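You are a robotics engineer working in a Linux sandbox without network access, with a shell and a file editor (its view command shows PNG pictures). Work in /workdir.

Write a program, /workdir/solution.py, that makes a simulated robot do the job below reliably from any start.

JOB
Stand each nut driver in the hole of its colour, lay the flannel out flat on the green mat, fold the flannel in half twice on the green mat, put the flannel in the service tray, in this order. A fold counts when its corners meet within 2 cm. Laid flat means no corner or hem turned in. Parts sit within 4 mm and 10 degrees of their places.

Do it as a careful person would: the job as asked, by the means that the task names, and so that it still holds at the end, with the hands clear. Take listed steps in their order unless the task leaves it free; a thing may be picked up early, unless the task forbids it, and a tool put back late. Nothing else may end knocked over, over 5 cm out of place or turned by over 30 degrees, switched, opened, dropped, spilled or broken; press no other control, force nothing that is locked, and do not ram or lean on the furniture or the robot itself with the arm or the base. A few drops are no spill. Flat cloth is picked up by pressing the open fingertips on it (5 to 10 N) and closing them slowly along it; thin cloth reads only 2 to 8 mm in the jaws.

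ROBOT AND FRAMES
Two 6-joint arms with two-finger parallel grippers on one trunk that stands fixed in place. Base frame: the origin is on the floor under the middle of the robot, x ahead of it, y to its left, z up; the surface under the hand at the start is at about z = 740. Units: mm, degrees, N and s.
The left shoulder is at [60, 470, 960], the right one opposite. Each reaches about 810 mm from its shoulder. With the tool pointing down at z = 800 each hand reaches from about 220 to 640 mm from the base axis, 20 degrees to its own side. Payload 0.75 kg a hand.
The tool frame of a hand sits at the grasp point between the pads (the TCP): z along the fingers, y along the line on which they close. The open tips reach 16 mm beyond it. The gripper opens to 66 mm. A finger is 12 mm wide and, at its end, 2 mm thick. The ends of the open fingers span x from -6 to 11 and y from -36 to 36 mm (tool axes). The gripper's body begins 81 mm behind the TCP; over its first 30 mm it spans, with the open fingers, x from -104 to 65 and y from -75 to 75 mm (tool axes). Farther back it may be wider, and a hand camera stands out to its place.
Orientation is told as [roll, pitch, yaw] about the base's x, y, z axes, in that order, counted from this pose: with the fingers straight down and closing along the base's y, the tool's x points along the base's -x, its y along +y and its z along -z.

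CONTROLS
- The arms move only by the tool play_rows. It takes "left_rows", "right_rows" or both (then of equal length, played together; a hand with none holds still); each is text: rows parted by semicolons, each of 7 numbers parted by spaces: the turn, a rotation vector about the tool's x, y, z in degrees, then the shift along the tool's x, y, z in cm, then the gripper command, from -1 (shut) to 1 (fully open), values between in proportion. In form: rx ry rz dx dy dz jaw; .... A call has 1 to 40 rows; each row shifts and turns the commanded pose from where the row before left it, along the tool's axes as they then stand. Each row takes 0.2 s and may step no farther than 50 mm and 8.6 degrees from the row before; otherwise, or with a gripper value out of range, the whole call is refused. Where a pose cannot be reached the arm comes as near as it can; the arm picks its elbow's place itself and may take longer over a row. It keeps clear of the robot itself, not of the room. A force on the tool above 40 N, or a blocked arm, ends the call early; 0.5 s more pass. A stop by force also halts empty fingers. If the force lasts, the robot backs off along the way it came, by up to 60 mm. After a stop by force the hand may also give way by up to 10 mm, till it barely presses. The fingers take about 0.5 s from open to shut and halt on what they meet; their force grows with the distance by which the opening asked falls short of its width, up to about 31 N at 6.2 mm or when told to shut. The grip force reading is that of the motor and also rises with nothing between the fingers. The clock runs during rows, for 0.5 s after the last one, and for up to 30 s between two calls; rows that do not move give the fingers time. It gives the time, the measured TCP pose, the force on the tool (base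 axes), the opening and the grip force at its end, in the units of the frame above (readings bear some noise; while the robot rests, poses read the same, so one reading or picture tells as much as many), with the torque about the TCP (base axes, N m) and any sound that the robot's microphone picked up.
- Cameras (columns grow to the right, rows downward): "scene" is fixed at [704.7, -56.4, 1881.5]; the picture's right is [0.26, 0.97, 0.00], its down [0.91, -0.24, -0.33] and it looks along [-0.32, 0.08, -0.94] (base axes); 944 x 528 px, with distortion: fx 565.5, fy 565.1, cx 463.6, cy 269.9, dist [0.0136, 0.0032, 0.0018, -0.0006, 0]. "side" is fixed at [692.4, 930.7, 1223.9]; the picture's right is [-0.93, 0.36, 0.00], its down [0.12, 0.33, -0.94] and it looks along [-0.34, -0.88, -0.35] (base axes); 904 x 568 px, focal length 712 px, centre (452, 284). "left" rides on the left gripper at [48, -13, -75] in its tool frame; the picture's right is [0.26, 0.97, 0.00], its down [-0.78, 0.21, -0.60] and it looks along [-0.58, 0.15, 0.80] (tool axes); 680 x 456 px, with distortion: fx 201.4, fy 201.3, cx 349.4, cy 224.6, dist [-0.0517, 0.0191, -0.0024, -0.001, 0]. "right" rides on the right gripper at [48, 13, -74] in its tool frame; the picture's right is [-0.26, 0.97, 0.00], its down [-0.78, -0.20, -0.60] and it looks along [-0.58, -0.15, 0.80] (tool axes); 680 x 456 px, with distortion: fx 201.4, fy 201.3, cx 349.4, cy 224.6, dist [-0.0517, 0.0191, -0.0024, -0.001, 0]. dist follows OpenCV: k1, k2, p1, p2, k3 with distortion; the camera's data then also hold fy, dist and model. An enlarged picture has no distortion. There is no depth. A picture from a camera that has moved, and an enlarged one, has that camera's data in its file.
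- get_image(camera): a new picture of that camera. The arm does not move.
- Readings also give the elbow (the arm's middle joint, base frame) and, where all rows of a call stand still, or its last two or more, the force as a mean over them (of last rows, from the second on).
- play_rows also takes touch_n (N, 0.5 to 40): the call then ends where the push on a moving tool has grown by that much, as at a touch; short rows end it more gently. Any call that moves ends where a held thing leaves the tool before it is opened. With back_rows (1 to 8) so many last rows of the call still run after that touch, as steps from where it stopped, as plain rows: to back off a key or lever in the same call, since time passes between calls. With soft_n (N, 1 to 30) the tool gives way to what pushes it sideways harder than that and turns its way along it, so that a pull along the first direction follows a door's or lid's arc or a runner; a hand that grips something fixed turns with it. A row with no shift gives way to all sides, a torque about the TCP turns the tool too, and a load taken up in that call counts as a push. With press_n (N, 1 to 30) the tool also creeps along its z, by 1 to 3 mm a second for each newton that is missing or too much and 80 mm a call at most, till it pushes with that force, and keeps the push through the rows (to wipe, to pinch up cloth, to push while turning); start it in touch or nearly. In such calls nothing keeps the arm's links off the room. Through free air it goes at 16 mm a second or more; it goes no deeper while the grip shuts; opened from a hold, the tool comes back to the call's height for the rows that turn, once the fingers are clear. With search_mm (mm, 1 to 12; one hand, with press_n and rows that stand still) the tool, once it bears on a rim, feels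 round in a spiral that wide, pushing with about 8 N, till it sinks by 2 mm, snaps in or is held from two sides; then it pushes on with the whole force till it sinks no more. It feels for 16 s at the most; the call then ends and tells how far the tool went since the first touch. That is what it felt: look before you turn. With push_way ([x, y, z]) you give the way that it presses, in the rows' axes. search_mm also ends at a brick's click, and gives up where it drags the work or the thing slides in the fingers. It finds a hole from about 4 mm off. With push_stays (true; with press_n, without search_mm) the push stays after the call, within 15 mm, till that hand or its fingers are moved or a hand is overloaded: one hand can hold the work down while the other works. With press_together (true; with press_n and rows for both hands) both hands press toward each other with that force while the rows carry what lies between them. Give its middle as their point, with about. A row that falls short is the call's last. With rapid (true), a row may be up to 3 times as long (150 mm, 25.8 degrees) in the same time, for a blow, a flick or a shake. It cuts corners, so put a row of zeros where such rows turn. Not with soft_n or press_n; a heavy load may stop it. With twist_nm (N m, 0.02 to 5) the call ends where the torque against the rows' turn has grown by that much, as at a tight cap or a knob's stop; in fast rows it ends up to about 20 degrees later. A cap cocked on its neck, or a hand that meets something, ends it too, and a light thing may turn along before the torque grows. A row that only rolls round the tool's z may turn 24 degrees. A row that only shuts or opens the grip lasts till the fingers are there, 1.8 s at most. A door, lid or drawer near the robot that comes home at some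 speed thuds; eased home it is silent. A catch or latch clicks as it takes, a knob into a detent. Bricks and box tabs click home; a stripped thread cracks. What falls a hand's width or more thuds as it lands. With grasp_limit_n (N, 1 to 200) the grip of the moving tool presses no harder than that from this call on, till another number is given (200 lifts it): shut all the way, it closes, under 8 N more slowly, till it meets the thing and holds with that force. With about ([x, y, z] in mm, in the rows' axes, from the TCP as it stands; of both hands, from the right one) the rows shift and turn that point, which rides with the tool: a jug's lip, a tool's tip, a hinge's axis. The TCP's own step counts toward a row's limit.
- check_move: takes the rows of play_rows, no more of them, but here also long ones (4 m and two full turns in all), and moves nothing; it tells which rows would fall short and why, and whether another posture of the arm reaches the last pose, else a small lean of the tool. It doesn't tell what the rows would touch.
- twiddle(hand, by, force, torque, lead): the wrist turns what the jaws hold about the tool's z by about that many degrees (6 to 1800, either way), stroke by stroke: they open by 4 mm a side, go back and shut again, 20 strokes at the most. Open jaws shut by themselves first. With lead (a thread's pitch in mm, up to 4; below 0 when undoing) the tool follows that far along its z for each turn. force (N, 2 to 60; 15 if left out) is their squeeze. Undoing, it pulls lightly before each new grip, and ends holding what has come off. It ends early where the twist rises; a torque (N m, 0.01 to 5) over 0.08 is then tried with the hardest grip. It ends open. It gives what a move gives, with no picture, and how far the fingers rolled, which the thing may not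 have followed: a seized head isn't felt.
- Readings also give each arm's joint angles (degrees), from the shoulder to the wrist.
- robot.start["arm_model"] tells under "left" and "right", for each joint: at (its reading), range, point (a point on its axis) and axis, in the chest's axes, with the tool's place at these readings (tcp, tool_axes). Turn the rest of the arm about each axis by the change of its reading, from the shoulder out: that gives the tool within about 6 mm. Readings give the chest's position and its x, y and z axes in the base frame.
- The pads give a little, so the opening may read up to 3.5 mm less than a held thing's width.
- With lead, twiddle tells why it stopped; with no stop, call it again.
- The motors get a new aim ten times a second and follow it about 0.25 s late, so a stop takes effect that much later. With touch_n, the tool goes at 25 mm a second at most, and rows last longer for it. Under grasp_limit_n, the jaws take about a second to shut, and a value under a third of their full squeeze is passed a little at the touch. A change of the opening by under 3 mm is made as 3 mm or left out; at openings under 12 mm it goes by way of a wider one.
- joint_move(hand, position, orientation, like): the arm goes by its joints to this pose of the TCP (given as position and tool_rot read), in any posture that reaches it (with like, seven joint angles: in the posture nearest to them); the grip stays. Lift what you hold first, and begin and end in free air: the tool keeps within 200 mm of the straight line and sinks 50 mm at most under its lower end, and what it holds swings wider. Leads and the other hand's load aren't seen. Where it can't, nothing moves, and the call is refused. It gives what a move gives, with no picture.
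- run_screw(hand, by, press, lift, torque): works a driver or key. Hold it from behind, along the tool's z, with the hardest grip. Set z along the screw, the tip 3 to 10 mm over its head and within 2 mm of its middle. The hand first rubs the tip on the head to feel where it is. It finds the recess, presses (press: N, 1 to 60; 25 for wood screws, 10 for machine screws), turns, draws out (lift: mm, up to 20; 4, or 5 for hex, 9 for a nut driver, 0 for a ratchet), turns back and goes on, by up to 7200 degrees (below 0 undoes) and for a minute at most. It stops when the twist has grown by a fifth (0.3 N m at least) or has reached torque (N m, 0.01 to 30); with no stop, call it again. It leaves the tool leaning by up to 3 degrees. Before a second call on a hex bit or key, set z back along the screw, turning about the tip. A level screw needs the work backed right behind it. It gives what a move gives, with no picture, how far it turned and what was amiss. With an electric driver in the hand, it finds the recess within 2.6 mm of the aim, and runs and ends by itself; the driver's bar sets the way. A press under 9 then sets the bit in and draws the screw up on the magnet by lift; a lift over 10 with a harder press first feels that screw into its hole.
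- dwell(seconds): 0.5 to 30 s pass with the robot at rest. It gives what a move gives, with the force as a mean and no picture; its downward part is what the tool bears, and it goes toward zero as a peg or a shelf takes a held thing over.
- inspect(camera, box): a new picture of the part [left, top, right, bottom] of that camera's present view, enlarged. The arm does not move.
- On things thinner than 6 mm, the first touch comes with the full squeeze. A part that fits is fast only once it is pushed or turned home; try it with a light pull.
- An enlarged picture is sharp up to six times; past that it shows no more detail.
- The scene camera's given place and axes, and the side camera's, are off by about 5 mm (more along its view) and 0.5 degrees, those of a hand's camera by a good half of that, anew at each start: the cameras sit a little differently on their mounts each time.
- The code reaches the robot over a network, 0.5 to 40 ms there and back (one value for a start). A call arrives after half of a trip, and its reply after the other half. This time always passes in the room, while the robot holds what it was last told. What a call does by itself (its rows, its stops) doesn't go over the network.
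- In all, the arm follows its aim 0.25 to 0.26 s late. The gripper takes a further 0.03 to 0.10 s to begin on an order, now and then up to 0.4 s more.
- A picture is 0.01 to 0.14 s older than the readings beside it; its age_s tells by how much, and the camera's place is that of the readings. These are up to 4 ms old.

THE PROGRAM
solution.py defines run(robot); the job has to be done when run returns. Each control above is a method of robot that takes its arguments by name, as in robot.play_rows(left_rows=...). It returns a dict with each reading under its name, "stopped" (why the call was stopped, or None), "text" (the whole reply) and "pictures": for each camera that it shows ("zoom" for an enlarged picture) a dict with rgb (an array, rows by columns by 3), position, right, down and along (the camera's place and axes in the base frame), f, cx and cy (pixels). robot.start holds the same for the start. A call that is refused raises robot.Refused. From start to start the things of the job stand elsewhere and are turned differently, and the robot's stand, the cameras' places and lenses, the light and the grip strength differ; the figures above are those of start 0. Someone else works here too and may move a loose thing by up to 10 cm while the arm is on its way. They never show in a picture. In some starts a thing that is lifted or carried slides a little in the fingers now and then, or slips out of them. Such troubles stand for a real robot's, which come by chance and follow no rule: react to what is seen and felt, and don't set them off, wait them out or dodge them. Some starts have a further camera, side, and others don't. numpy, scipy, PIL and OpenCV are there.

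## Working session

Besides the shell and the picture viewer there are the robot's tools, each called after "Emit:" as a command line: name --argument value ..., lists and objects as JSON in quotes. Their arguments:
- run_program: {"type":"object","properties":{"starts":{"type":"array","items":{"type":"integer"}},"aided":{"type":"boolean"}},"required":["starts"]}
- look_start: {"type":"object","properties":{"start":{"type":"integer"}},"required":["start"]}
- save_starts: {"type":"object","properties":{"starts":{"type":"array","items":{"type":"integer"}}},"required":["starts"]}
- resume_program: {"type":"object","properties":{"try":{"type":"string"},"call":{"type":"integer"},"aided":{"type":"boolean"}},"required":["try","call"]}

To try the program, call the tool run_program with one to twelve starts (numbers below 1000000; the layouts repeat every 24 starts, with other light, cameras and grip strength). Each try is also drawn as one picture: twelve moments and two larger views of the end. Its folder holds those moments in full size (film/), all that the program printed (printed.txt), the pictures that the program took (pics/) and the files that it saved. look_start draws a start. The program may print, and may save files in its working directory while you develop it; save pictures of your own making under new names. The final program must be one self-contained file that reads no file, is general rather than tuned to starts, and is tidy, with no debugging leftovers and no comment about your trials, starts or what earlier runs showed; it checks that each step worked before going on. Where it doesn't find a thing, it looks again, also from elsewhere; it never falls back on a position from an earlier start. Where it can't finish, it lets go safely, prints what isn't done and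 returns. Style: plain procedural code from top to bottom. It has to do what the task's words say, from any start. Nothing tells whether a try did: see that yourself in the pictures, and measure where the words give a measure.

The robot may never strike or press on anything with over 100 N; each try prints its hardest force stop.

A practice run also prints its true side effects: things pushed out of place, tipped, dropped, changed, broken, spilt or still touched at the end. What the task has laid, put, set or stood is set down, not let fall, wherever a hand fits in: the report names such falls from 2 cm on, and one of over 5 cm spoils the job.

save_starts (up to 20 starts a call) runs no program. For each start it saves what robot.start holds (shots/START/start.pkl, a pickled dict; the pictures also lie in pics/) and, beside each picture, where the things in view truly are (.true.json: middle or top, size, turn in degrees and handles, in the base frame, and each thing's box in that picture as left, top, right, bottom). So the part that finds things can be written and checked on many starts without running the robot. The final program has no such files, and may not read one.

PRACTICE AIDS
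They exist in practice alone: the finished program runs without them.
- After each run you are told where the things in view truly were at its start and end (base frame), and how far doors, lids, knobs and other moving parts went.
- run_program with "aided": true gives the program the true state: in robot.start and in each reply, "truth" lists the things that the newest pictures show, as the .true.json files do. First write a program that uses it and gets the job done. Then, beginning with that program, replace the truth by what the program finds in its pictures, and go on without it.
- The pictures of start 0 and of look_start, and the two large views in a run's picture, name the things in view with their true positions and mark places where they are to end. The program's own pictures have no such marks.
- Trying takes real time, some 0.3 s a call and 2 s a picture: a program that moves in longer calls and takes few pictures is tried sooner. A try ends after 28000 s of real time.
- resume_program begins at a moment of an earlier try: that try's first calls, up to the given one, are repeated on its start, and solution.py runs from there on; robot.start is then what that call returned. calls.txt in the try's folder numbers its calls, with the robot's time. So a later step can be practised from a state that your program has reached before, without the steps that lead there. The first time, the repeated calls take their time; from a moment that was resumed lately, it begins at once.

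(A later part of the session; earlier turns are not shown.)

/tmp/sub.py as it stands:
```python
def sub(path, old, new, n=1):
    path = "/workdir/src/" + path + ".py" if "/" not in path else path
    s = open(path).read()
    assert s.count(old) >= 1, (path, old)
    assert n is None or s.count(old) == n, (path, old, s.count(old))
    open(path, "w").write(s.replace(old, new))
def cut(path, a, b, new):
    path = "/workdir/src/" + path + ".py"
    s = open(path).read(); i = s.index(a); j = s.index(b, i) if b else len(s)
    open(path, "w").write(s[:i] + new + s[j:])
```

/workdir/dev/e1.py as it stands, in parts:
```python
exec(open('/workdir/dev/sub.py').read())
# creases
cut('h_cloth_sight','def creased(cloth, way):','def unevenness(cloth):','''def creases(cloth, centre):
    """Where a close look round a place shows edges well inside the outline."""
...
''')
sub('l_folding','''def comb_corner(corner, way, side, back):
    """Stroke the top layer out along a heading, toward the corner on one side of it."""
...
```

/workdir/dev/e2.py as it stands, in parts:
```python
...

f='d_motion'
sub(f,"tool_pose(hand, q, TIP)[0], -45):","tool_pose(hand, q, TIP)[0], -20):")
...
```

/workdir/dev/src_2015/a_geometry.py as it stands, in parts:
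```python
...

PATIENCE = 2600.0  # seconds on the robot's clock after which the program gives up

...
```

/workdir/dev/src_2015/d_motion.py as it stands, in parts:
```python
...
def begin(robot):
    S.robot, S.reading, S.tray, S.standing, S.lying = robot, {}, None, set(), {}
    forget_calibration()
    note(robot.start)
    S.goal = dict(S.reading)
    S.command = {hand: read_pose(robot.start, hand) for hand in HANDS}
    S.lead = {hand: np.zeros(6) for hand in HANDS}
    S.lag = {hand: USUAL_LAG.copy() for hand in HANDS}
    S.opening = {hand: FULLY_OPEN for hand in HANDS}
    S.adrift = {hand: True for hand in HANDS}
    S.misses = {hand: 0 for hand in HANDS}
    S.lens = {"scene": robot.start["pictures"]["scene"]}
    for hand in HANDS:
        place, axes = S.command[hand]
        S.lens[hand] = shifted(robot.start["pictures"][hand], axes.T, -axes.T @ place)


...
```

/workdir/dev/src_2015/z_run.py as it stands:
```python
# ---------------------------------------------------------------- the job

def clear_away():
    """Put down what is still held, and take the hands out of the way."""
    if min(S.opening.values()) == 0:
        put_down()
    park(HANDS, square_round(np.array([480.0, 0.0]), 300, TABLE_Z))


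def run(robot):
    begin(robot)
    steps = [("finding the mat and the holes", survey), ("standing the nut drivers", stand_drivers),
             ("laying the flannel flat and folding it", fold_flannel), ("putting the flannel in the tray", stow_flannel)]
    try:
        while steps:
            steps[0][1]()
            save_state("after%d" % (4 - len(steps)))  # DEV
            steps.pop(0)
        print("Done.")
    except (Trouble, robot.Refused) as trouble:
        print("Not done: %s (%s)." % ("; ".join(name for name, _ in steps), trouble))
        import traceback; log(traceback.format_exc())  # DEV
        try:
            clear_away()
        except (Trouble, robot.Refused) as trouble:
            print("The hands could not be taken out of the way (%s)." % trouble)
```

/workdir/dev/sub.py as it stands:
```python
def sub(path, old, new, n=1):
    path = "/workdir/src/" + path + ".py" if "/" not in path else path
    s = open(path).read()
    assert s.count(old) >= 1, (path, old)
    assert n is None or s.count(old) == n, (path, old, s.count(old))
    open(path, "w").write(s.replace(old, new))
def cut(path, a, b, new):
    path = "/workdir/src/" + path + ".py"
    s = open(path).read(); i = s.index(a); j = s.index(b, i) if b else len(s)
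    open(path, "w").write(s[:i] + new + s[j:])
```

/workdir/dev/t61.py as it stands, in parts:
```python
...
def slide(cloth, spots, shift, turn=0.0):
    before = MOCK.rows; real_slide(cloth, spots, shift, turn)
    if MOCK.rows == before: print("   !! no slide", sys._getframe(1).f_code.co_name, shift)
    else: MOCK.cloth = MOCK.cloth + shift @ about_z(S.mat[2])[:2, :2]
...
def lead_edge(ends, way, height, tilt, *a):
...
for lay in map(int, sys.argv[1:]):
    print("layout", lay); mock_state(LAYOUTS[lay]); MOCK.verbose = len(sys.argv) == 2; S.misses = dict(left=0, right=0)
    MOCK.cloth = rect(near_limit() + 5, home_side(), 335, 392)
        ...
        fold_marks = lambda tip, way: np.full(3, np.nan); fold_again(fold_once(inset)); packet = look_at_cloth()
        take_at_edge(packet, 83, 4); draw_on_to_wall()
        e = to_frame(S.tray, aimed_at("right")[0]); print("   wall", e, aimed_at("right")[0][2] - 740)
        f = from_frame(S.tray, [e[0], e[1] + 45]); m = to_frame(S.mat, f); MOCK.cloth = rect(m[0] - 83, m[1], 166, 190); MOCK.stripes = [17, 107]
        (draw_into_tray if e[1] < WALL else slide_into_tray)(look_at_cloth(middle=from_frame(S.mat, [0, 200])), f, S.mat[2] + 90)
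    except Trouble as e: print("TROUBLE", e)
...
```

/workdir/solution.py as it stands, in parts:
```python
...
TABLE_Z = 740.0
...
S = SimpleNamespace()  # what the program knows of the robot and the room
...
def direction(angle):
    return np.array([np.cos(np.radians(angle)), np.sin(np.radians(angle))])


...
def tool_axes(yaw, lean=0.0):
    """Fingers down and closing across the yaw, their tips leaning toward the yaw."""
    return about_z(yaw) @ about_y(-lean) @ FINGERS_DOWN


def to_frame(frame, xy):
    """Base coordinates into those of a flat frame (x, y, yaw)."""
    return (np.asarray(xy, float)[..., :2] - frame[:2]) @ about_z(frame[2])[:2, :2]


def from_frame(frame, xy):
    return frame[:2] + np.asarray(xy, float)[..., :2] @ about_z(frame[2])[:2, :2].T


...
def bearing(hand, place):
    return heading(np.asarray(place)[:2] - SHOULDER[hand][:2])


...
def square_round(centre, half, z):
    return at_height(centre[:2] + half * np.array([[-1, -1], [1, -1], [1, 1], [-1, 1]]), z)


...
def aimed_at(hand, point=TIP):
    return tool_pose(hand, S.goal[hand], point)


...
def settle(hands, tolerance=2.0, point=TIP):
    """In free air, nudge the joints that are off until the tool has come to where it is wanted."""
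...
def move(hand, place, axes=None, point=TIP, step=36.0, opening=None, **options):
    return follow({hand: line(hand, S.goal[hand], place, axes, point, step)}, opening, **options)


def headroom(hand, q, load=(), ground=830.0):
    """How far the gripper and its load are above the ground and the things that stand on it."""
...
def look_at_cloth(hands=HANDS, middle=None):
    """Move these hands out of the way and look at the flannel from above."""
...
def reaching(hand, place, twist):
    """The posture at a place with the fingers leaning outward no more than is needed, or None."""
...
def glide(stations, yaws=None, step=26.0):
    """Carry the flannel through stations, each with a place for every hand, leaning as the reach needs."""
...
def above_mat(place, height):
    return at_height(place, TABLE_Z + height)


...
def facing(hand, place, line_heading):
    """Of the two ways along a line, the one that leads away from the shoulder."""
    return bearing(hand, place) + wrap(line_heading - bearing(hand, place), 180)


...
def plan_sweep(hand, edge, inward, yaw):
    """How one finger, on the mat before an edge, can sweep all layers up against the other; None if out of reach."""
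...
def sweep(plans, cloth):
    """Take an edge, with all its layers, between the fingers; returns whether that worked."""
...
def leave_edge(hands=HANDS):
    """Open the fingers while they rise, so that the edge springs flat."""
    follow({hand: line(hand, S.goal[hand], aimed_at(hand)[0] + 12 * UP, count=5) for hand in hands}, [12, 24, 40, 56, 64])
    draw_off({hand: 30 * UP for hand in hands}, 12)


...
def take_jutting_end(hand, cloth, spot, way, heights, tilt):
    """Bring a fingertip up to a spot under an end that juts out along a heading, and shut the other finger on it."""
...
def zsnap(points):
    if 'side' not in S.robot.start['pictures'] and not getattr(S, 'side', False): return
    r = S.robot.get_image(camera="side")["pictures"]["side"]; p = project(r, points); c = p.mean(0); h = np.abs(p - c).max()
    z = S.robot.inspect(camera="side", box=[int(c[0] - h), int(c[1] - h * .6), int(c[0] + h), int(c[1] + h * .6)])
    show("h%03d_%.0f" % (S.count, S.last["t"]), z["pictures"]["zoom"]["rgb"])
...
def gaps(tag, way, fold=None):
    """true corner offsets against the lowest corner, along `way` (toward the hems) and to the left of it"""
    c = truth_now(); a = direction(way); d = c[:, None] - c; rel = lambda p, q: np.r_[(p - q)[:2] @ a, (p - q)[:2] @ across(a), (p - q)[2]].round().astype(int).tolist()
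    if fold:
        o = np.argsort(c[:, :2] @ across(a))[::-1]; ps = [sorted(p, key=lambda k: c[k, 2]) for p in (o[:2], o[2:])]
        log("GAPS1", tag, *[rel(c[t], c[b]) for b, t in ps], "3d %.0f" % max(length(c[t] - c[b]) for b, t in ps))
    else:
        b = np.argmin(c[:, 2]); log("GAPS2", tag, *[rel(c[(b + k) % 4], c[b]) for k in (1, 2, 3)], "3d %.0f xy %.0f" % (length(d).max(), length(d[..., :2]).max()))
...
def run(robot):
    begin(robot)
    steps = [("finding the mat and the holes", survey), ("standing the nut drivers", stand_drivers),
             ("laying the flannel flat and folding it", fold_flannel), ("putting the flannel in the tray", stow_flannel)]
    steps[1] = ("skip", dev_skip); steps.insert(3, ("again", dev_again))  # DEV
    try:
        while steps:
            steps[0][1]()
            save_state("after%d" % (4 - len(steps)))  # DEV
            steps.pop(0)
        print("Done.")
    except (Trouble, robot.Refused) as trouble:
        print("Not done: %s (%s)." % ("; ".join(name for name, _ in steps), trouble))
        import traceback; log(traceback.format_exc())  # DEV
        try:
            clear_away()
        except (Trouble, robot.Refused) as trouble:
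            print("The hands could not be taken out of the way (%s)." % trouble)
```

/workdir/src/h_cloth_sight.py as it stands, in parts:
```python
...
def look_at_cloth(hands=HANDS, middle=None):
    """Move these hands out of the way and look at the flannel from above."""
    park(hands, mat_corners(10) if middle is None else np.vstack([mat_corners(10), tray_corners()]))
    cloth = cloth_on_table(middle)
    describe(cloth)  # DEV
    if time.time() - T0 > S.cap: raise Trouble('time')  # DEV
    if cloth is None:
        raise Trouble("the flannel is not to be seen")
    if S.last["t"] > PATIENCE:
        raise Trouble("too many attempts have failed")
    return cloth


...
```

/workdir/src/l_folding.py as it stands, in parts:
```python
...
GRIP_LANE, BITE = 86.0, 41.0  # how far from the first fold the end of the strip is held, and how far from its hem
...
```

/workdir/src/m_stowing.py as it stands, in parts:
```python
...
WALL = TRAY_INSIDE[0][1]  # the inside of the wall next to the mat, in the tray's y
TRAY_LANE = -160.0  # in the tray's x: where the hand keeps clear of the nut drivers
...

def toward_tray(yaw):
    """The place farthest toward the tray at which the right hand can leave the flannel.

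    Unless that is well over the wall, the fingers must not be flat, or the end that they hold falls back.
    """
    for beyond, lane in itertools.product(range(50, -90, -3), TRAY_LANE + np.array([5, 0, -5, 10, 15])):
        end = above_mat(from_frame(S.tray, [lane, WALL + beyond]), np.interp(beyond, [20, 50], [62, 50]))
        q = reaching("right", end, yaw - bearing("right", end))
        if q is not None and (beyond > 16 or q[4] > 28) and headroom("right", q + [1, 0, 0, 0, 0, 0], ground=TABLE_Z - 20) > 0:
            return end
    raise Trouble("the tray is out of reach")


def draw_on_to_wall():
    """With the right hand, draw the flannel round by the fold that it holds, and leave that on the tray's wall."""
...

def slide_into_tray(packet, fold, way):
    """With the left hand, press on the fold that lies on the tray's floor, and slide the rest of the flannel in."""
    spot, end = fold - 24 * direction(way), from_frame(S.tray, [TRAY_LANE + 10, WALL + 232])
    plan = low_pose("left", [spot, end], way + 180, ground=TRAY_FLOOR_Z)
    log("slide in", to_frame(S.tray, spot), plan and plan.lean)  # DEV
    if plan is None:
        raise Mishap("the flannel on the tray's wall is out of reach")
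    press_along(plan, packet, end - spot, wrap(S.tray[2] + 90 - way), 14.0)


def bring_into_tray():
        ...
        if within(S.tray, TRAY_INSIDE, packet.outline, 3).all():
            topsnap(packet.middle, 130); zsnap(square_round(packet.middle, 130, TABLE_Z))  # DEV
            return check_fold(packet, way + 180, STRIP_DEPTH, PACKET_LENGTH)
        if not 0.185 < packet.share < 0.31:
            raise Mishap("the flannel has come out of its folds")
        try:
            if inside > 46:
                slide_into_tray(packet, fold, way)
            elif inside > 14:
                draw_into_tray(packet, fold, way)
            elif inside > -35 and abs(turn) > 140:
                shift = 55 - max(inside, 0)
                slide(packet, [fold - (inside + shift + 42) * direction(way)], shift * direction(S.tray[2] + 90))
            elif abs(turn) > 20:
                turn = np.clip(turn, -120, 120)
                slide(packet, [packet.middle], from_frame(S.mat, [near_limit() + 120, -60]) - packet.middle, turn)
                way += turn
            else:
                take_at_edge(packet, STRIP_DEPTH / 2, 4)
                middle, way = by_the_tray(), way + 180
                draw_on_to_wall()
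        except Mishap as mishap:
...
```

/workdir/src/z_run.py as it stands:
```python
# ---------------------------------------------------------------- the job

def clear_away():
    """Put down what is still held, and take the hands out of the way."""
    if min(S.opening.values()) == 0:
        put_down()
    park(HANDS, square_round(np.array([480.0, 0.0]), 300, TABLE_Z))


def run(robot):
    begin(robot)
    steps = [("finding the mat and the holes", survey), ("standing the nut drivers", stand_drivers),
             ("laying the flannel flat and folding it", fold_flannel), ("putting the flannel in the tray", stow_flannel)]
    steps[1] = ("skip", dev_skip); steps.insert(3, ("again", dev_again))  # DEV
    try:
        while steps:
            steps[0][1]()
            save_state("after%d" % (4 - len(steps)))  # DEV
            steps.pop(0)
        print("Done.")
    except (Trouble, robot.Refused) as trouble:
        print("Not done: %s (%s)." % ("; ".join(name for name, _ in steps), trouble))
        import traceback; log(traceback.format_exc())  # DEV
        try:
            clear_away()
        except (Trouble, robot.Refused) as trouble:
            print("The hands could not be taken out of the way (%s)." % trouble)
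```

View /workdir/dev/v.jpg

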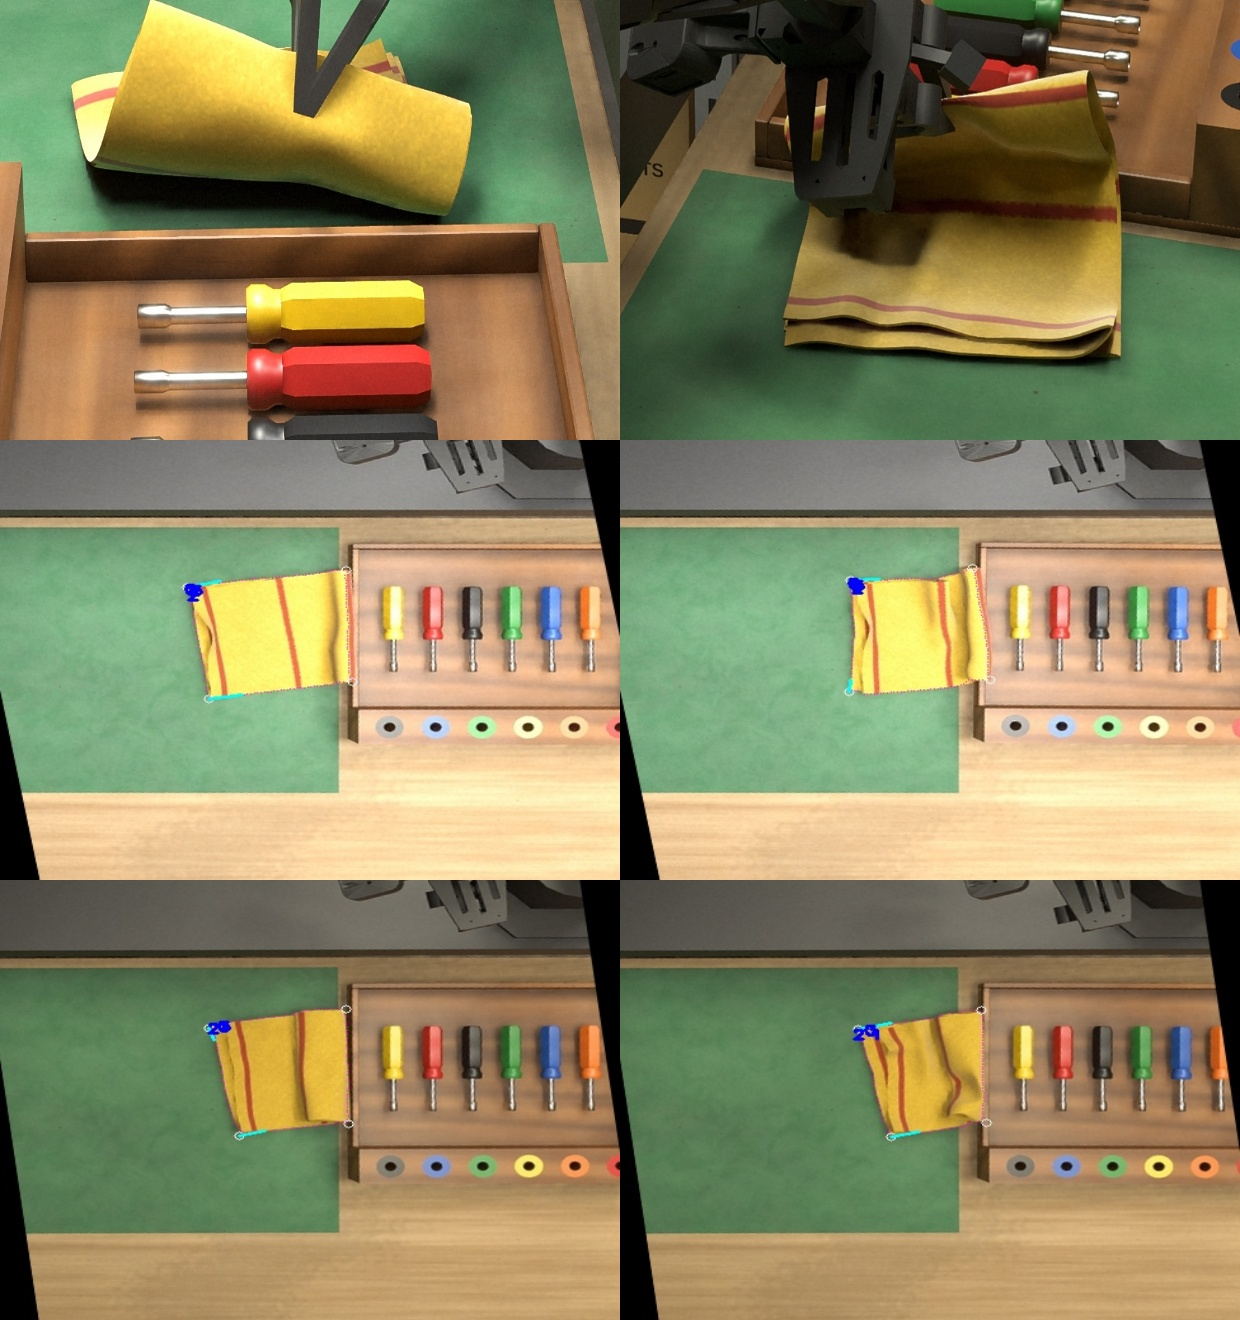

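```bash
cd /workdir; cp -r src dev/src_2105; python3 - <<'E'
exec(open('/workdir/dev/sub.py').read())
sub('z_run','''    steps[1] = ("skip", dev_skip); steps.insert(3, ("again", dev_again))  # DEV
''','')
s=open('/workdir/src/m_stowing.py').read()
a=s.index('def toward_tray'); b=s.index('def slide_into_tray')
s=s[:a]+'''def over_the_wall(yaw):
    """The place farthest over the tray's wall at which the right hand can leave the flannel, or None."""
    for beyond, lane in itertools.product(range(50, 16, -3), TRAY_LANE + np.array([5, 0, -5, 10, 15])):
        end = above_mat(from_frame(S.tray, [lane, WALL + beyond]), np.interp(beyond, [20, 50], [62, 50]))
        q = reaching("right", end, yaw - bearing("right", end))
        if q is not None and headroom("right", q + [1, 0, 0, 0, 0, 0], ground=TABLE_Z - 20) > 0:
            return end
    return None


def draw_round():
    """With the right hand, draw the flannel round by the fold that it holds; leave that on the tray's wall, or else on the mat."""
    start, end = to_frame(S.mat, aimed_at("right")[0]), over_the_wall(S.mat[2] + 180)
    move("right", above_mat(from_frame(S.mat, start + [0, 25]), 55), tool_axes(S.mat[2]), step=10)
    for x, y, turn in ((50, 25, 30), (100, 55, 65), (125, 115, 105), (115, 200, 150), (85, 300, 180)):
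        glide([{"right": above_mat(from_frame(S.mat, start + [x, y]), 55)}], {"right": S.mat[2] + turn}, 18)
    if end is None:
        lead_edge({"right": from_frame(S.mat, start + [60, 325])}, S.mat[2] + 105, 26, 15)
    else:
        lane = to_frame(S.tray, end)[0]
        glide([{"right": above_mat(from_frame(S.tray, [lane, WALL - back]), 58)} for back in (140, 40)] + [{"right": end}], step=18)
    settle(["right"], 4.0)
    gaps("wall", S.mat[2] - 90); zsnap(square_round(aimed_at("right")[0], 130, TABLE_Z + 10))  # DEV
    leave_edge(["right"])


def draw_into_tray(packet, fold, way):
    """With the left hand, take the fold from the tray's wall or from the mat, and draw the flannel on to the tray's floor."""
    inside, course = to_frame(S.tray, fold)[1] - WALL, [(-70, 52, 45), (30, 50, 35), (65, 28, 30)]
    if inside > 0:
        held = take_jutting_end("left", packet, fold - min(32, inside - 8) * direction(way), way, (16, 38), 58)
    else:
        plan = plan_sweep("left", fold, way + 180, facing("left", fold, way + 90))
        held, course = plan and sweep([plan], packet), [(WALL - 50, 64, 25)] + course
    if held:
        for y, height, tilt in course:
            lead_edge({"left": from_frame(S.tray, [TRAY_LANE, y])}, S.tray[2] + 90, height, tilt)
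            gaps("drag", way + 180); zsnap(square_round(aimed_at("left")[0], 150, TABLE_Z + 10))  # DEV
        leave_edge(["left"])


'''+s[b:]
s=s.replace('''            elif inside > 14:
                draw_into_tray(packet, fold, way)
            elif inside > -35 and abs(turn) > 140:
                shift = 55 - max(inside, 0)
                slide(packet, [fold - (inside + shift + 42) * direction(way)], shift * direction(S.tray[2] + 90))
''','''            elif inside > 14 or inside < -50 and abs(turn) > 135:
                draw_into_tray(packet, fold, way)
''').replace('draw_on_to_wall()','draw_round()')
open('/workdir/src/m_stowing.py','w').write(s)
s=open('/workdir/dev/t61.py').read().replace('draw_on_to_wall','draw_round').replace('''(draw_into_tray if e[1] < WALL else slide_into_tray)(look_at_cloth(middle=from_frame(S.mat, [0, 200])), f, S.mat[2] + 90)''','''print("tilt", np.degrees(np.arcsin(aimed_at("right")[1][1,2]))); (draw_into_tray if e[1] < WALL else slide_into_tray)(look_at_cloth(middle=from_frame(S.mat, [0, 200])), f, S.mat[2] + 90 + 15*(e[1] < WALL)); print("   left ends", to_frame(S.tray, aimed_at("left")[0]))''')
open('/workdir/dev/t61.py','w').write(s)
E
python3 dev/build.py; timeout 100 python3 dev/t61.py 14 3 0 2>&1 | tail -22; grep -rhoE "GRIP_LANE[A-Z_, ]* = [0-9., ]+" dev runs/*/solution.py 2>/dev/null | sort | uniq -c; grep -lE "lane" dev/*.py | tail -20 | tr '\n' ' '
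```

```text
2817 lines
   over 2 ('r', 0)   over 2 ('l', 0)   !! right travel park jump 7 q3 21 room 215 [ -1.2 -32.1 128.8   1.9  80.8   0.4]
   over 4 ('l', 8)   !! left pat pat_corner jump 8 q3 104 room -50 [-34.5  25.2 107.3  -2.1  37.8   9. ]
   over 4 ('r', 0)   over 8 ('r', 0)   over 2 ('l', 0)   over 4 ('l', 0)   wall [ -96.9 -343.6] 68.00007383767877
tilt 1.2173815623892672
   !! left carry lead_edge jump 3 q3 131 room -29 [ 24.7  16.5 131.3 -42.7  54.5  60.9]
   left ends [-160.   65.]
   rows s 271.2
layout 3
   wanted -30 side 173 inset 24
   over 2 ('r', 0)   over 2 ('l', 0)   over 4 ('l', 0)   over 4 ('r', 0)   over 8 ('r', 0)   !! right travel park jump 7 q3 28 room 225 [ -1.2 -32.1 128.8   1.6  80.8  -0. ]
   over 2 ('r', 0)   !! right travel park jump 7 q3 20 room 206 [ -1.2 -32.1 128.8   1.9  80.8   0.4]
   over 4 ('l', 8)   wall [-165. -128.] 100.40017441258328
tilt 49.53754143156719
   left ends [-149.5   81. ]
   rows s 241.9
layout 0
   wanted -30 side 173 inset 24
   over 2 ('r', 0)   over 2 ('l', 0)   over 4 ('l', 0)   over 4 ('r', 0)   over 8 ('r', 0)   over 2 ('r', 0)   over 4 ('l', 12)   wall [-155. -107.] 92.00007033173483
tilt 31.821805075204704
   !! right travel park jump 5 q3 23 room 208 [ -1.2 -32.1 128.8   1.9  81.5   0.4]
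   left ends [-149.8   81. ]
   rows s 239.9
      1 GRIP_LANE = 70.0  
     14 GRIP_LANE = 86.0  
      1 GRIP_LANE, BITE = 86.0, 41.0
     13 GRIP_LANE, BITE = 86.0, 41.0  
      1 GRIP_LANE, BITE = 86.0, 46.0
     30 GRIP_LANE, BITE = 86.0, 46.0  
dev/e1.py dev/e2.py dev/final_107.py dev/final_1840.py dev/t75.py dev/t80.py 
```

```bash
cd /workdir; python3 - <<'E'
import cv2,numpy as np,glob,re
def pics(s,n):
    d='runs/108_start%d/'%s
    L=open(d+'log.txt',errors='ignore').read().split('\n')
    t=[float(re.match(r'\[\s*\d+\s+([\d.]+)\]',[x for x in L[:i] if x.startswith('[')][-1]).group(1)) for i,l in enumerate(L) if l.startswith('GAPS2 lowered')][n]
    c=[f for f in glob.glob(d+'h*_*.jpg') if re.search(r'_(\d+)\.jpg',f) and abs(int(re.search(r'_(\d+)\.jpg',f).group(1))-t)<3]
    tops=sorted(glob.glob(d+'h*_top.jpg'))
    k=[int(l.split()[1]) for i,l in enumerate(L) if l.startswith('TOP') and any(x.startswith('GAPS2 released') for x in L[i-3:i])][n]
    return (cv2.resize(cv2.imread(c[0]),(500,300)) if c else np.zeros((300,500,3),np.uint8)), cv2.resize(cv2.imread(d+'h%03d_top.jpg'%k),(300,300))
ims=[np.hstack(pics(*a)) for a in ((149,0),(151,0),(154,0),(182,1),(162,0),(147,0),(164,0),(145,1))]
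cv2.imwrite('dev/v.jpg',np.vstack([np.hstack(ims[i:i+2]) for i in (0,2,4,6)]))
E
```

```text
(no output)
```

View /workdir/dev/v.jpg

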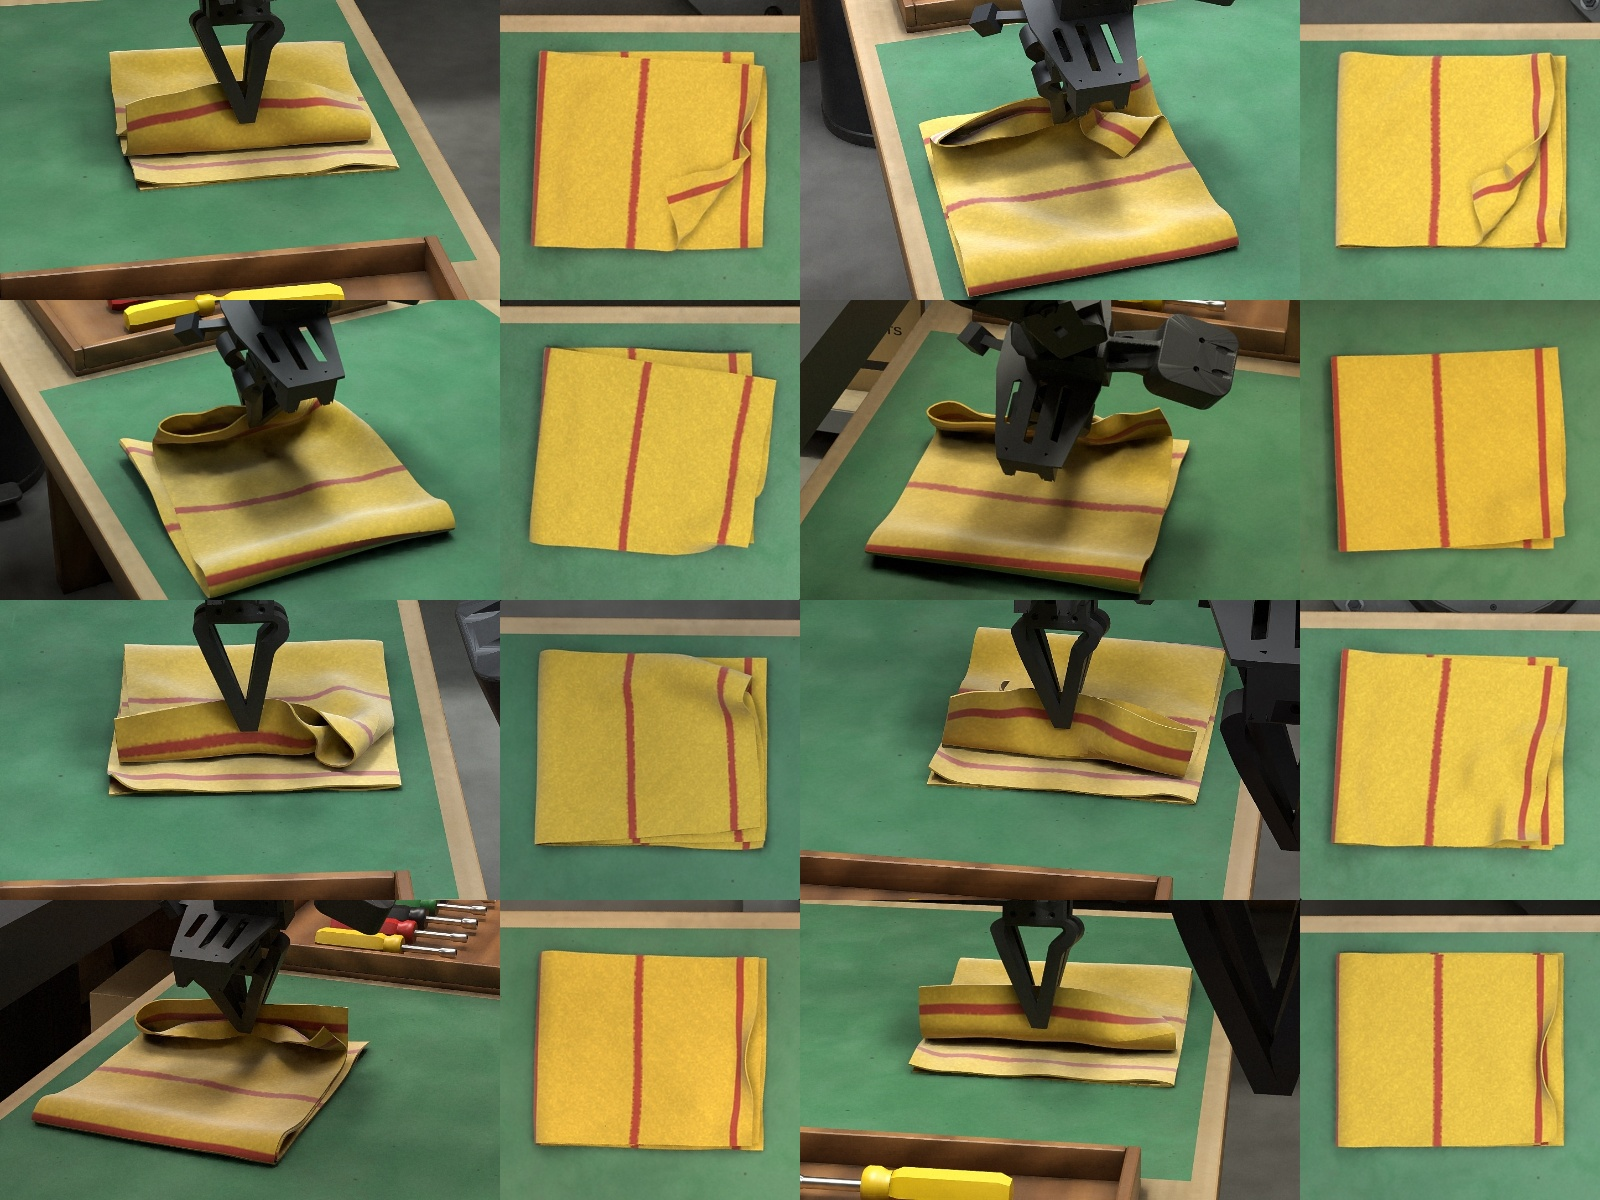

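```bash
cd /workdir; sed -n 1,40p src/a_geometry.py; sed -n 26,42p src/d_motion.py; python3 - <<'E'
exec(open('/workdir/dev/sub.py').read())
sub('l_folding','GRIP_LANE, BITE = 86.0, 41.0','GRIP_LANE, BITE = 98.0, 41.0')
sub('a_geometry',"PATIENCE = 2600.0  # seconds on the robot's clock after which the program gives up","PATIENCE = 4750.0  # seconds of real time after which the program gives up")
sub('h_cloth_sight','if S.last["t"] > PATIENCE:','if time.time() - S.begun > PATIENCE:')
sub('d_motion','''    S.robot, S.reading, S.tray, S.standing, S.lying = robot, {}, None, set(), {}
''','''    S.robot, S.begun, S.reading, S.tray, S.standing, S.lying = robot, time.time(), {}, None, set(), {}
''')
E
grep -n "import" src/*.py; cat dev/build.py
```

```text
"""Stand six nut drivers in their holes, then spread, fold and stow a flannel.

Units are mm, degrees and N in the robot's base frame. A pose is a pair (position, axes).
"""
import itertools
import re
import time, pickle, sys  # DEV
from types import SimpleNamespace

import cv2
import numpy as np
from scipy import ndimage
from scipy.optimize import least_squares
from scipy.spatial import ConvexHull
from scipy.spatial.transform import Rotation

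HANDS = ("left", "right")
UP = np.array([0.0, 0.0, 1.0])
FINGERS_DOWN = np.diag([-1.0, 1.0, -1.0])

# The arms.
SHOULDER = {"left": np.array([60.0, 470.0, 960.0]), "right": np.array([60.0, -470.0, 960.0])}
JOINT_SIGN = {"left": np.array([-1, 1, 1, -1, 1, -1]), "right": np.ones(6)}
JOINT_LOW = np.array([-170.0, -100.0, 22.0, -171.0, -101.0, -171.0])
JOINT_HIGH = np.array([170.0, 68.6, 172.0, 171.0, 122.0, 171.0])
UPPER_ARM, FOREARM, WRIST = np.array([59.5, 0.0, 300.0]), 300.0, 199.75
TIP = np.array([5.0, 0.0, 16.0])  # between the fingertips, in the tool's axes
FULLY_OPEN = 66.0

# The workplace. The tray's x runs from its near wall to its rail, from the row of holes.
TABLE_Z = 740.0
MAT_HALF = np.array([200.0, 235.0])
RAIL_Z, TRAY_FLOOR_Z = 798.0, 746.0
TRAY_OUTSIDE = ((-267.0, -165.0), (25.0, 165.0))
TRAY_INSIDE = ((-259.0, -157.0), (-25.0, 157.0))
HOLE_PITCH, RING_RADIUS = 52.0, 16.0

PATIENCE = 2600.0  # seconds on the robot's clock after which the program gives up

S = SimpleNamespace()  # what the program knows of the robot and the room
    S.mount = {name: np.zeros(6) for name in HANDS + ("scene",)}
    S.holes = {}


def begin(robot):
    S.robot, S.reading, S.tray, S.standing, S.lying = robot, {}, None, set(), {}
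    forget_calibration()
    note(robot.start)
    S.goal = dict(S.reading)
    S.command = {hand: read_pose(robot.start, hand) for hand in HANDS}
    S.lead = {hand: np.zeros(6) for hand in HANDS}
    S.lag = {hand: USUAL_LAG.copy() for hand in HANDS}
    S.opening = {hand: FULLY_OPEN for hand in HANDS}
    S.adrift = {hand: True for hand in HANDS}
    S.misses = {hand: 0 for hand in HANDS}
    S.lens = {"scene": robot.start["pictures"]["scene"]}
    for hand in HANDS:
src/a_geometry.py:5:import itertools
src/a_geometry.py:6:import re
src/a_geometry.py:7:import time, pickle, sys  # DEV
src/a_geometry.py:8:from types import SimpleNamespace
src/a_geometry.py:10:import cv2
src/a_geometry.py:11:import numpy as np
src/a_geometry.py:12:from scipy import ndimage
src/a_geometry.py:13:from scipy.optimize import least_squares
src/a_geometry.py:14:from scipy.spatial import ConvexHull
src/a_geometry.py:15:from scipy.spatial.transform import Rotation
src/y_dev.py:55:    import os
src/z_run.py:22:        import traceback; log(traceback.format_exc())  # DEV
import glob,sys,re
# build.py [main.py] -> dev build ; build.py final -> final build
final=len(sys.argv)>1 and sys.argv[1]=='final'
main='/workdir/src/z_run.py' if final or len(sys.argv)<2 else sys.argv[1]
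out=''
for f in sorted(glob.glob('/workdir/src/[a-y]_*.py'))+[main]:
    t=open(f).read()
    if final:
        if t.startswith('#DEVFILE'): continue
        t=''.join(l for l in t.splitlines(True) if not l.rstrip().endswith('# DEV'))
    out+=t.strip('\n')+'\n\n\n'
out=out.rstrip()+'\n'
compile(out,'solution.py','exec'); open('/workdir/solution.py','w').write(out); print(len(out.splitlines()),'lines')
```

```bash
cd /workdir; python3 - <<'E'
exec(open('/workdir/dev/sub.py').read())
sub('a_geometry',"import time, pickle, sys  # DEV\n","import time\nimport pickle, sys  # DEV\n")
E
python3 dev/build.py; timeout 60 python3 dev/t61.py 7 10 0 2>&1 | grep -aE "layout|short|TROUBLE|no slide|Error|rows"; python3 dev/build.py final; cp solution.py dev/final_109.py; python3 -m pyflakes solution.py 2>&1 | head; python3 - <<'E'
import ast,builtins,re
src=open('/workdir/solution.py').read(); t=ast.parse(src)
defs=set(dir(builtins))
for n in ast.walk(t):
    if isinstance(n,(ast.FunctionDef,ast.ClassDef)): defs.add(n.name)
    elif isinstance(n,ast.Name) and isinstance(n.ctx,ast.Store): defs.add(n.id)
    elif isinstance(n,ast.arg): defs.add(n.arg)
    elif isinstance(n,ast.alias): defs.add((n.asname or n.name).split('.')[0])
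    elif isinstance(n,ast.ExceptHandler) and n.name: defs.add(n.name)
loads={n.id for n in ast.walk(t) if isinstance(n,ast.Name) and isinstance(n.ctx,ast.Load)}
print('undefined',loads-defs); print('unused',defs-loads-set(dir(builtins)))
E
grep -nE "DEV|truth|log\(" solution.py | head
```

```text
2818 lines
layout 7
AttributeError: 'types.SimpleNamespace' object has no attribute 'begun'
2646 lines
python3.13: No module named pyflakes
undefined set()
unused {'_'}
253:    level = np.log(np.asarray(rgb, np.float32) + 8)
919:    return np.concatenate([tint(rgb), 0.4 * np.log(rgb.mean(-1, keepdims=True) + 8)], -1)
1030:    level, radius = np.log(view @ [0.15, 0.35, 0.5] + 5), length(places - hole)
1500:    slope = ndimage.gaussian_gradient_magnitude(np.log(view[..., 0] + view[..., 1] + 20), 1.3)
1569:    levels = np.log(sample(view, np.stack([np.broadcast_to(np.arange(len(rows))[:, None], below.shape), below], -1)) + 8)
```

```bash
cd /workdir; sed -i 's/S.misses = dict(left=0, right=0)/S.misses = dict(left=0, right=0); S.begun = time.time()/' dev/t61.py; python3 dev/build.py; timeout 60 python3 dev/t61.py 7 10 0 2>&1 | grep -aE "layout|short|TROUBLE|no slide|Error|rows"; grep -a '^\[' runs/108_start164/log.txt | tail -1 | cut -c1-30; python3 dev/build.py final; sed -i 's/if time.time() - S.begun > PATIENCE:/if time.time() - S.begun > PATIENCE or S.last["t"] > 2100:/' solution.py; grep -n PATIENCE solution.py; python3 -m py_compile solution.py; cp solution.py dev/final_109.py
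```

```text
2818 lines
layout 7
   rows s 246.1
layout 10
   rows s 243.8
layout 0
   rows s 239.9
[2581  956.2] n15  | r [ 248.8
2646 lines
38:PATIENCE = 4750.0  # seconds of real time after which the program gives up
1527:    if time.time() - S.begun > PATIENCE or S.last["t"] > 2100:
```

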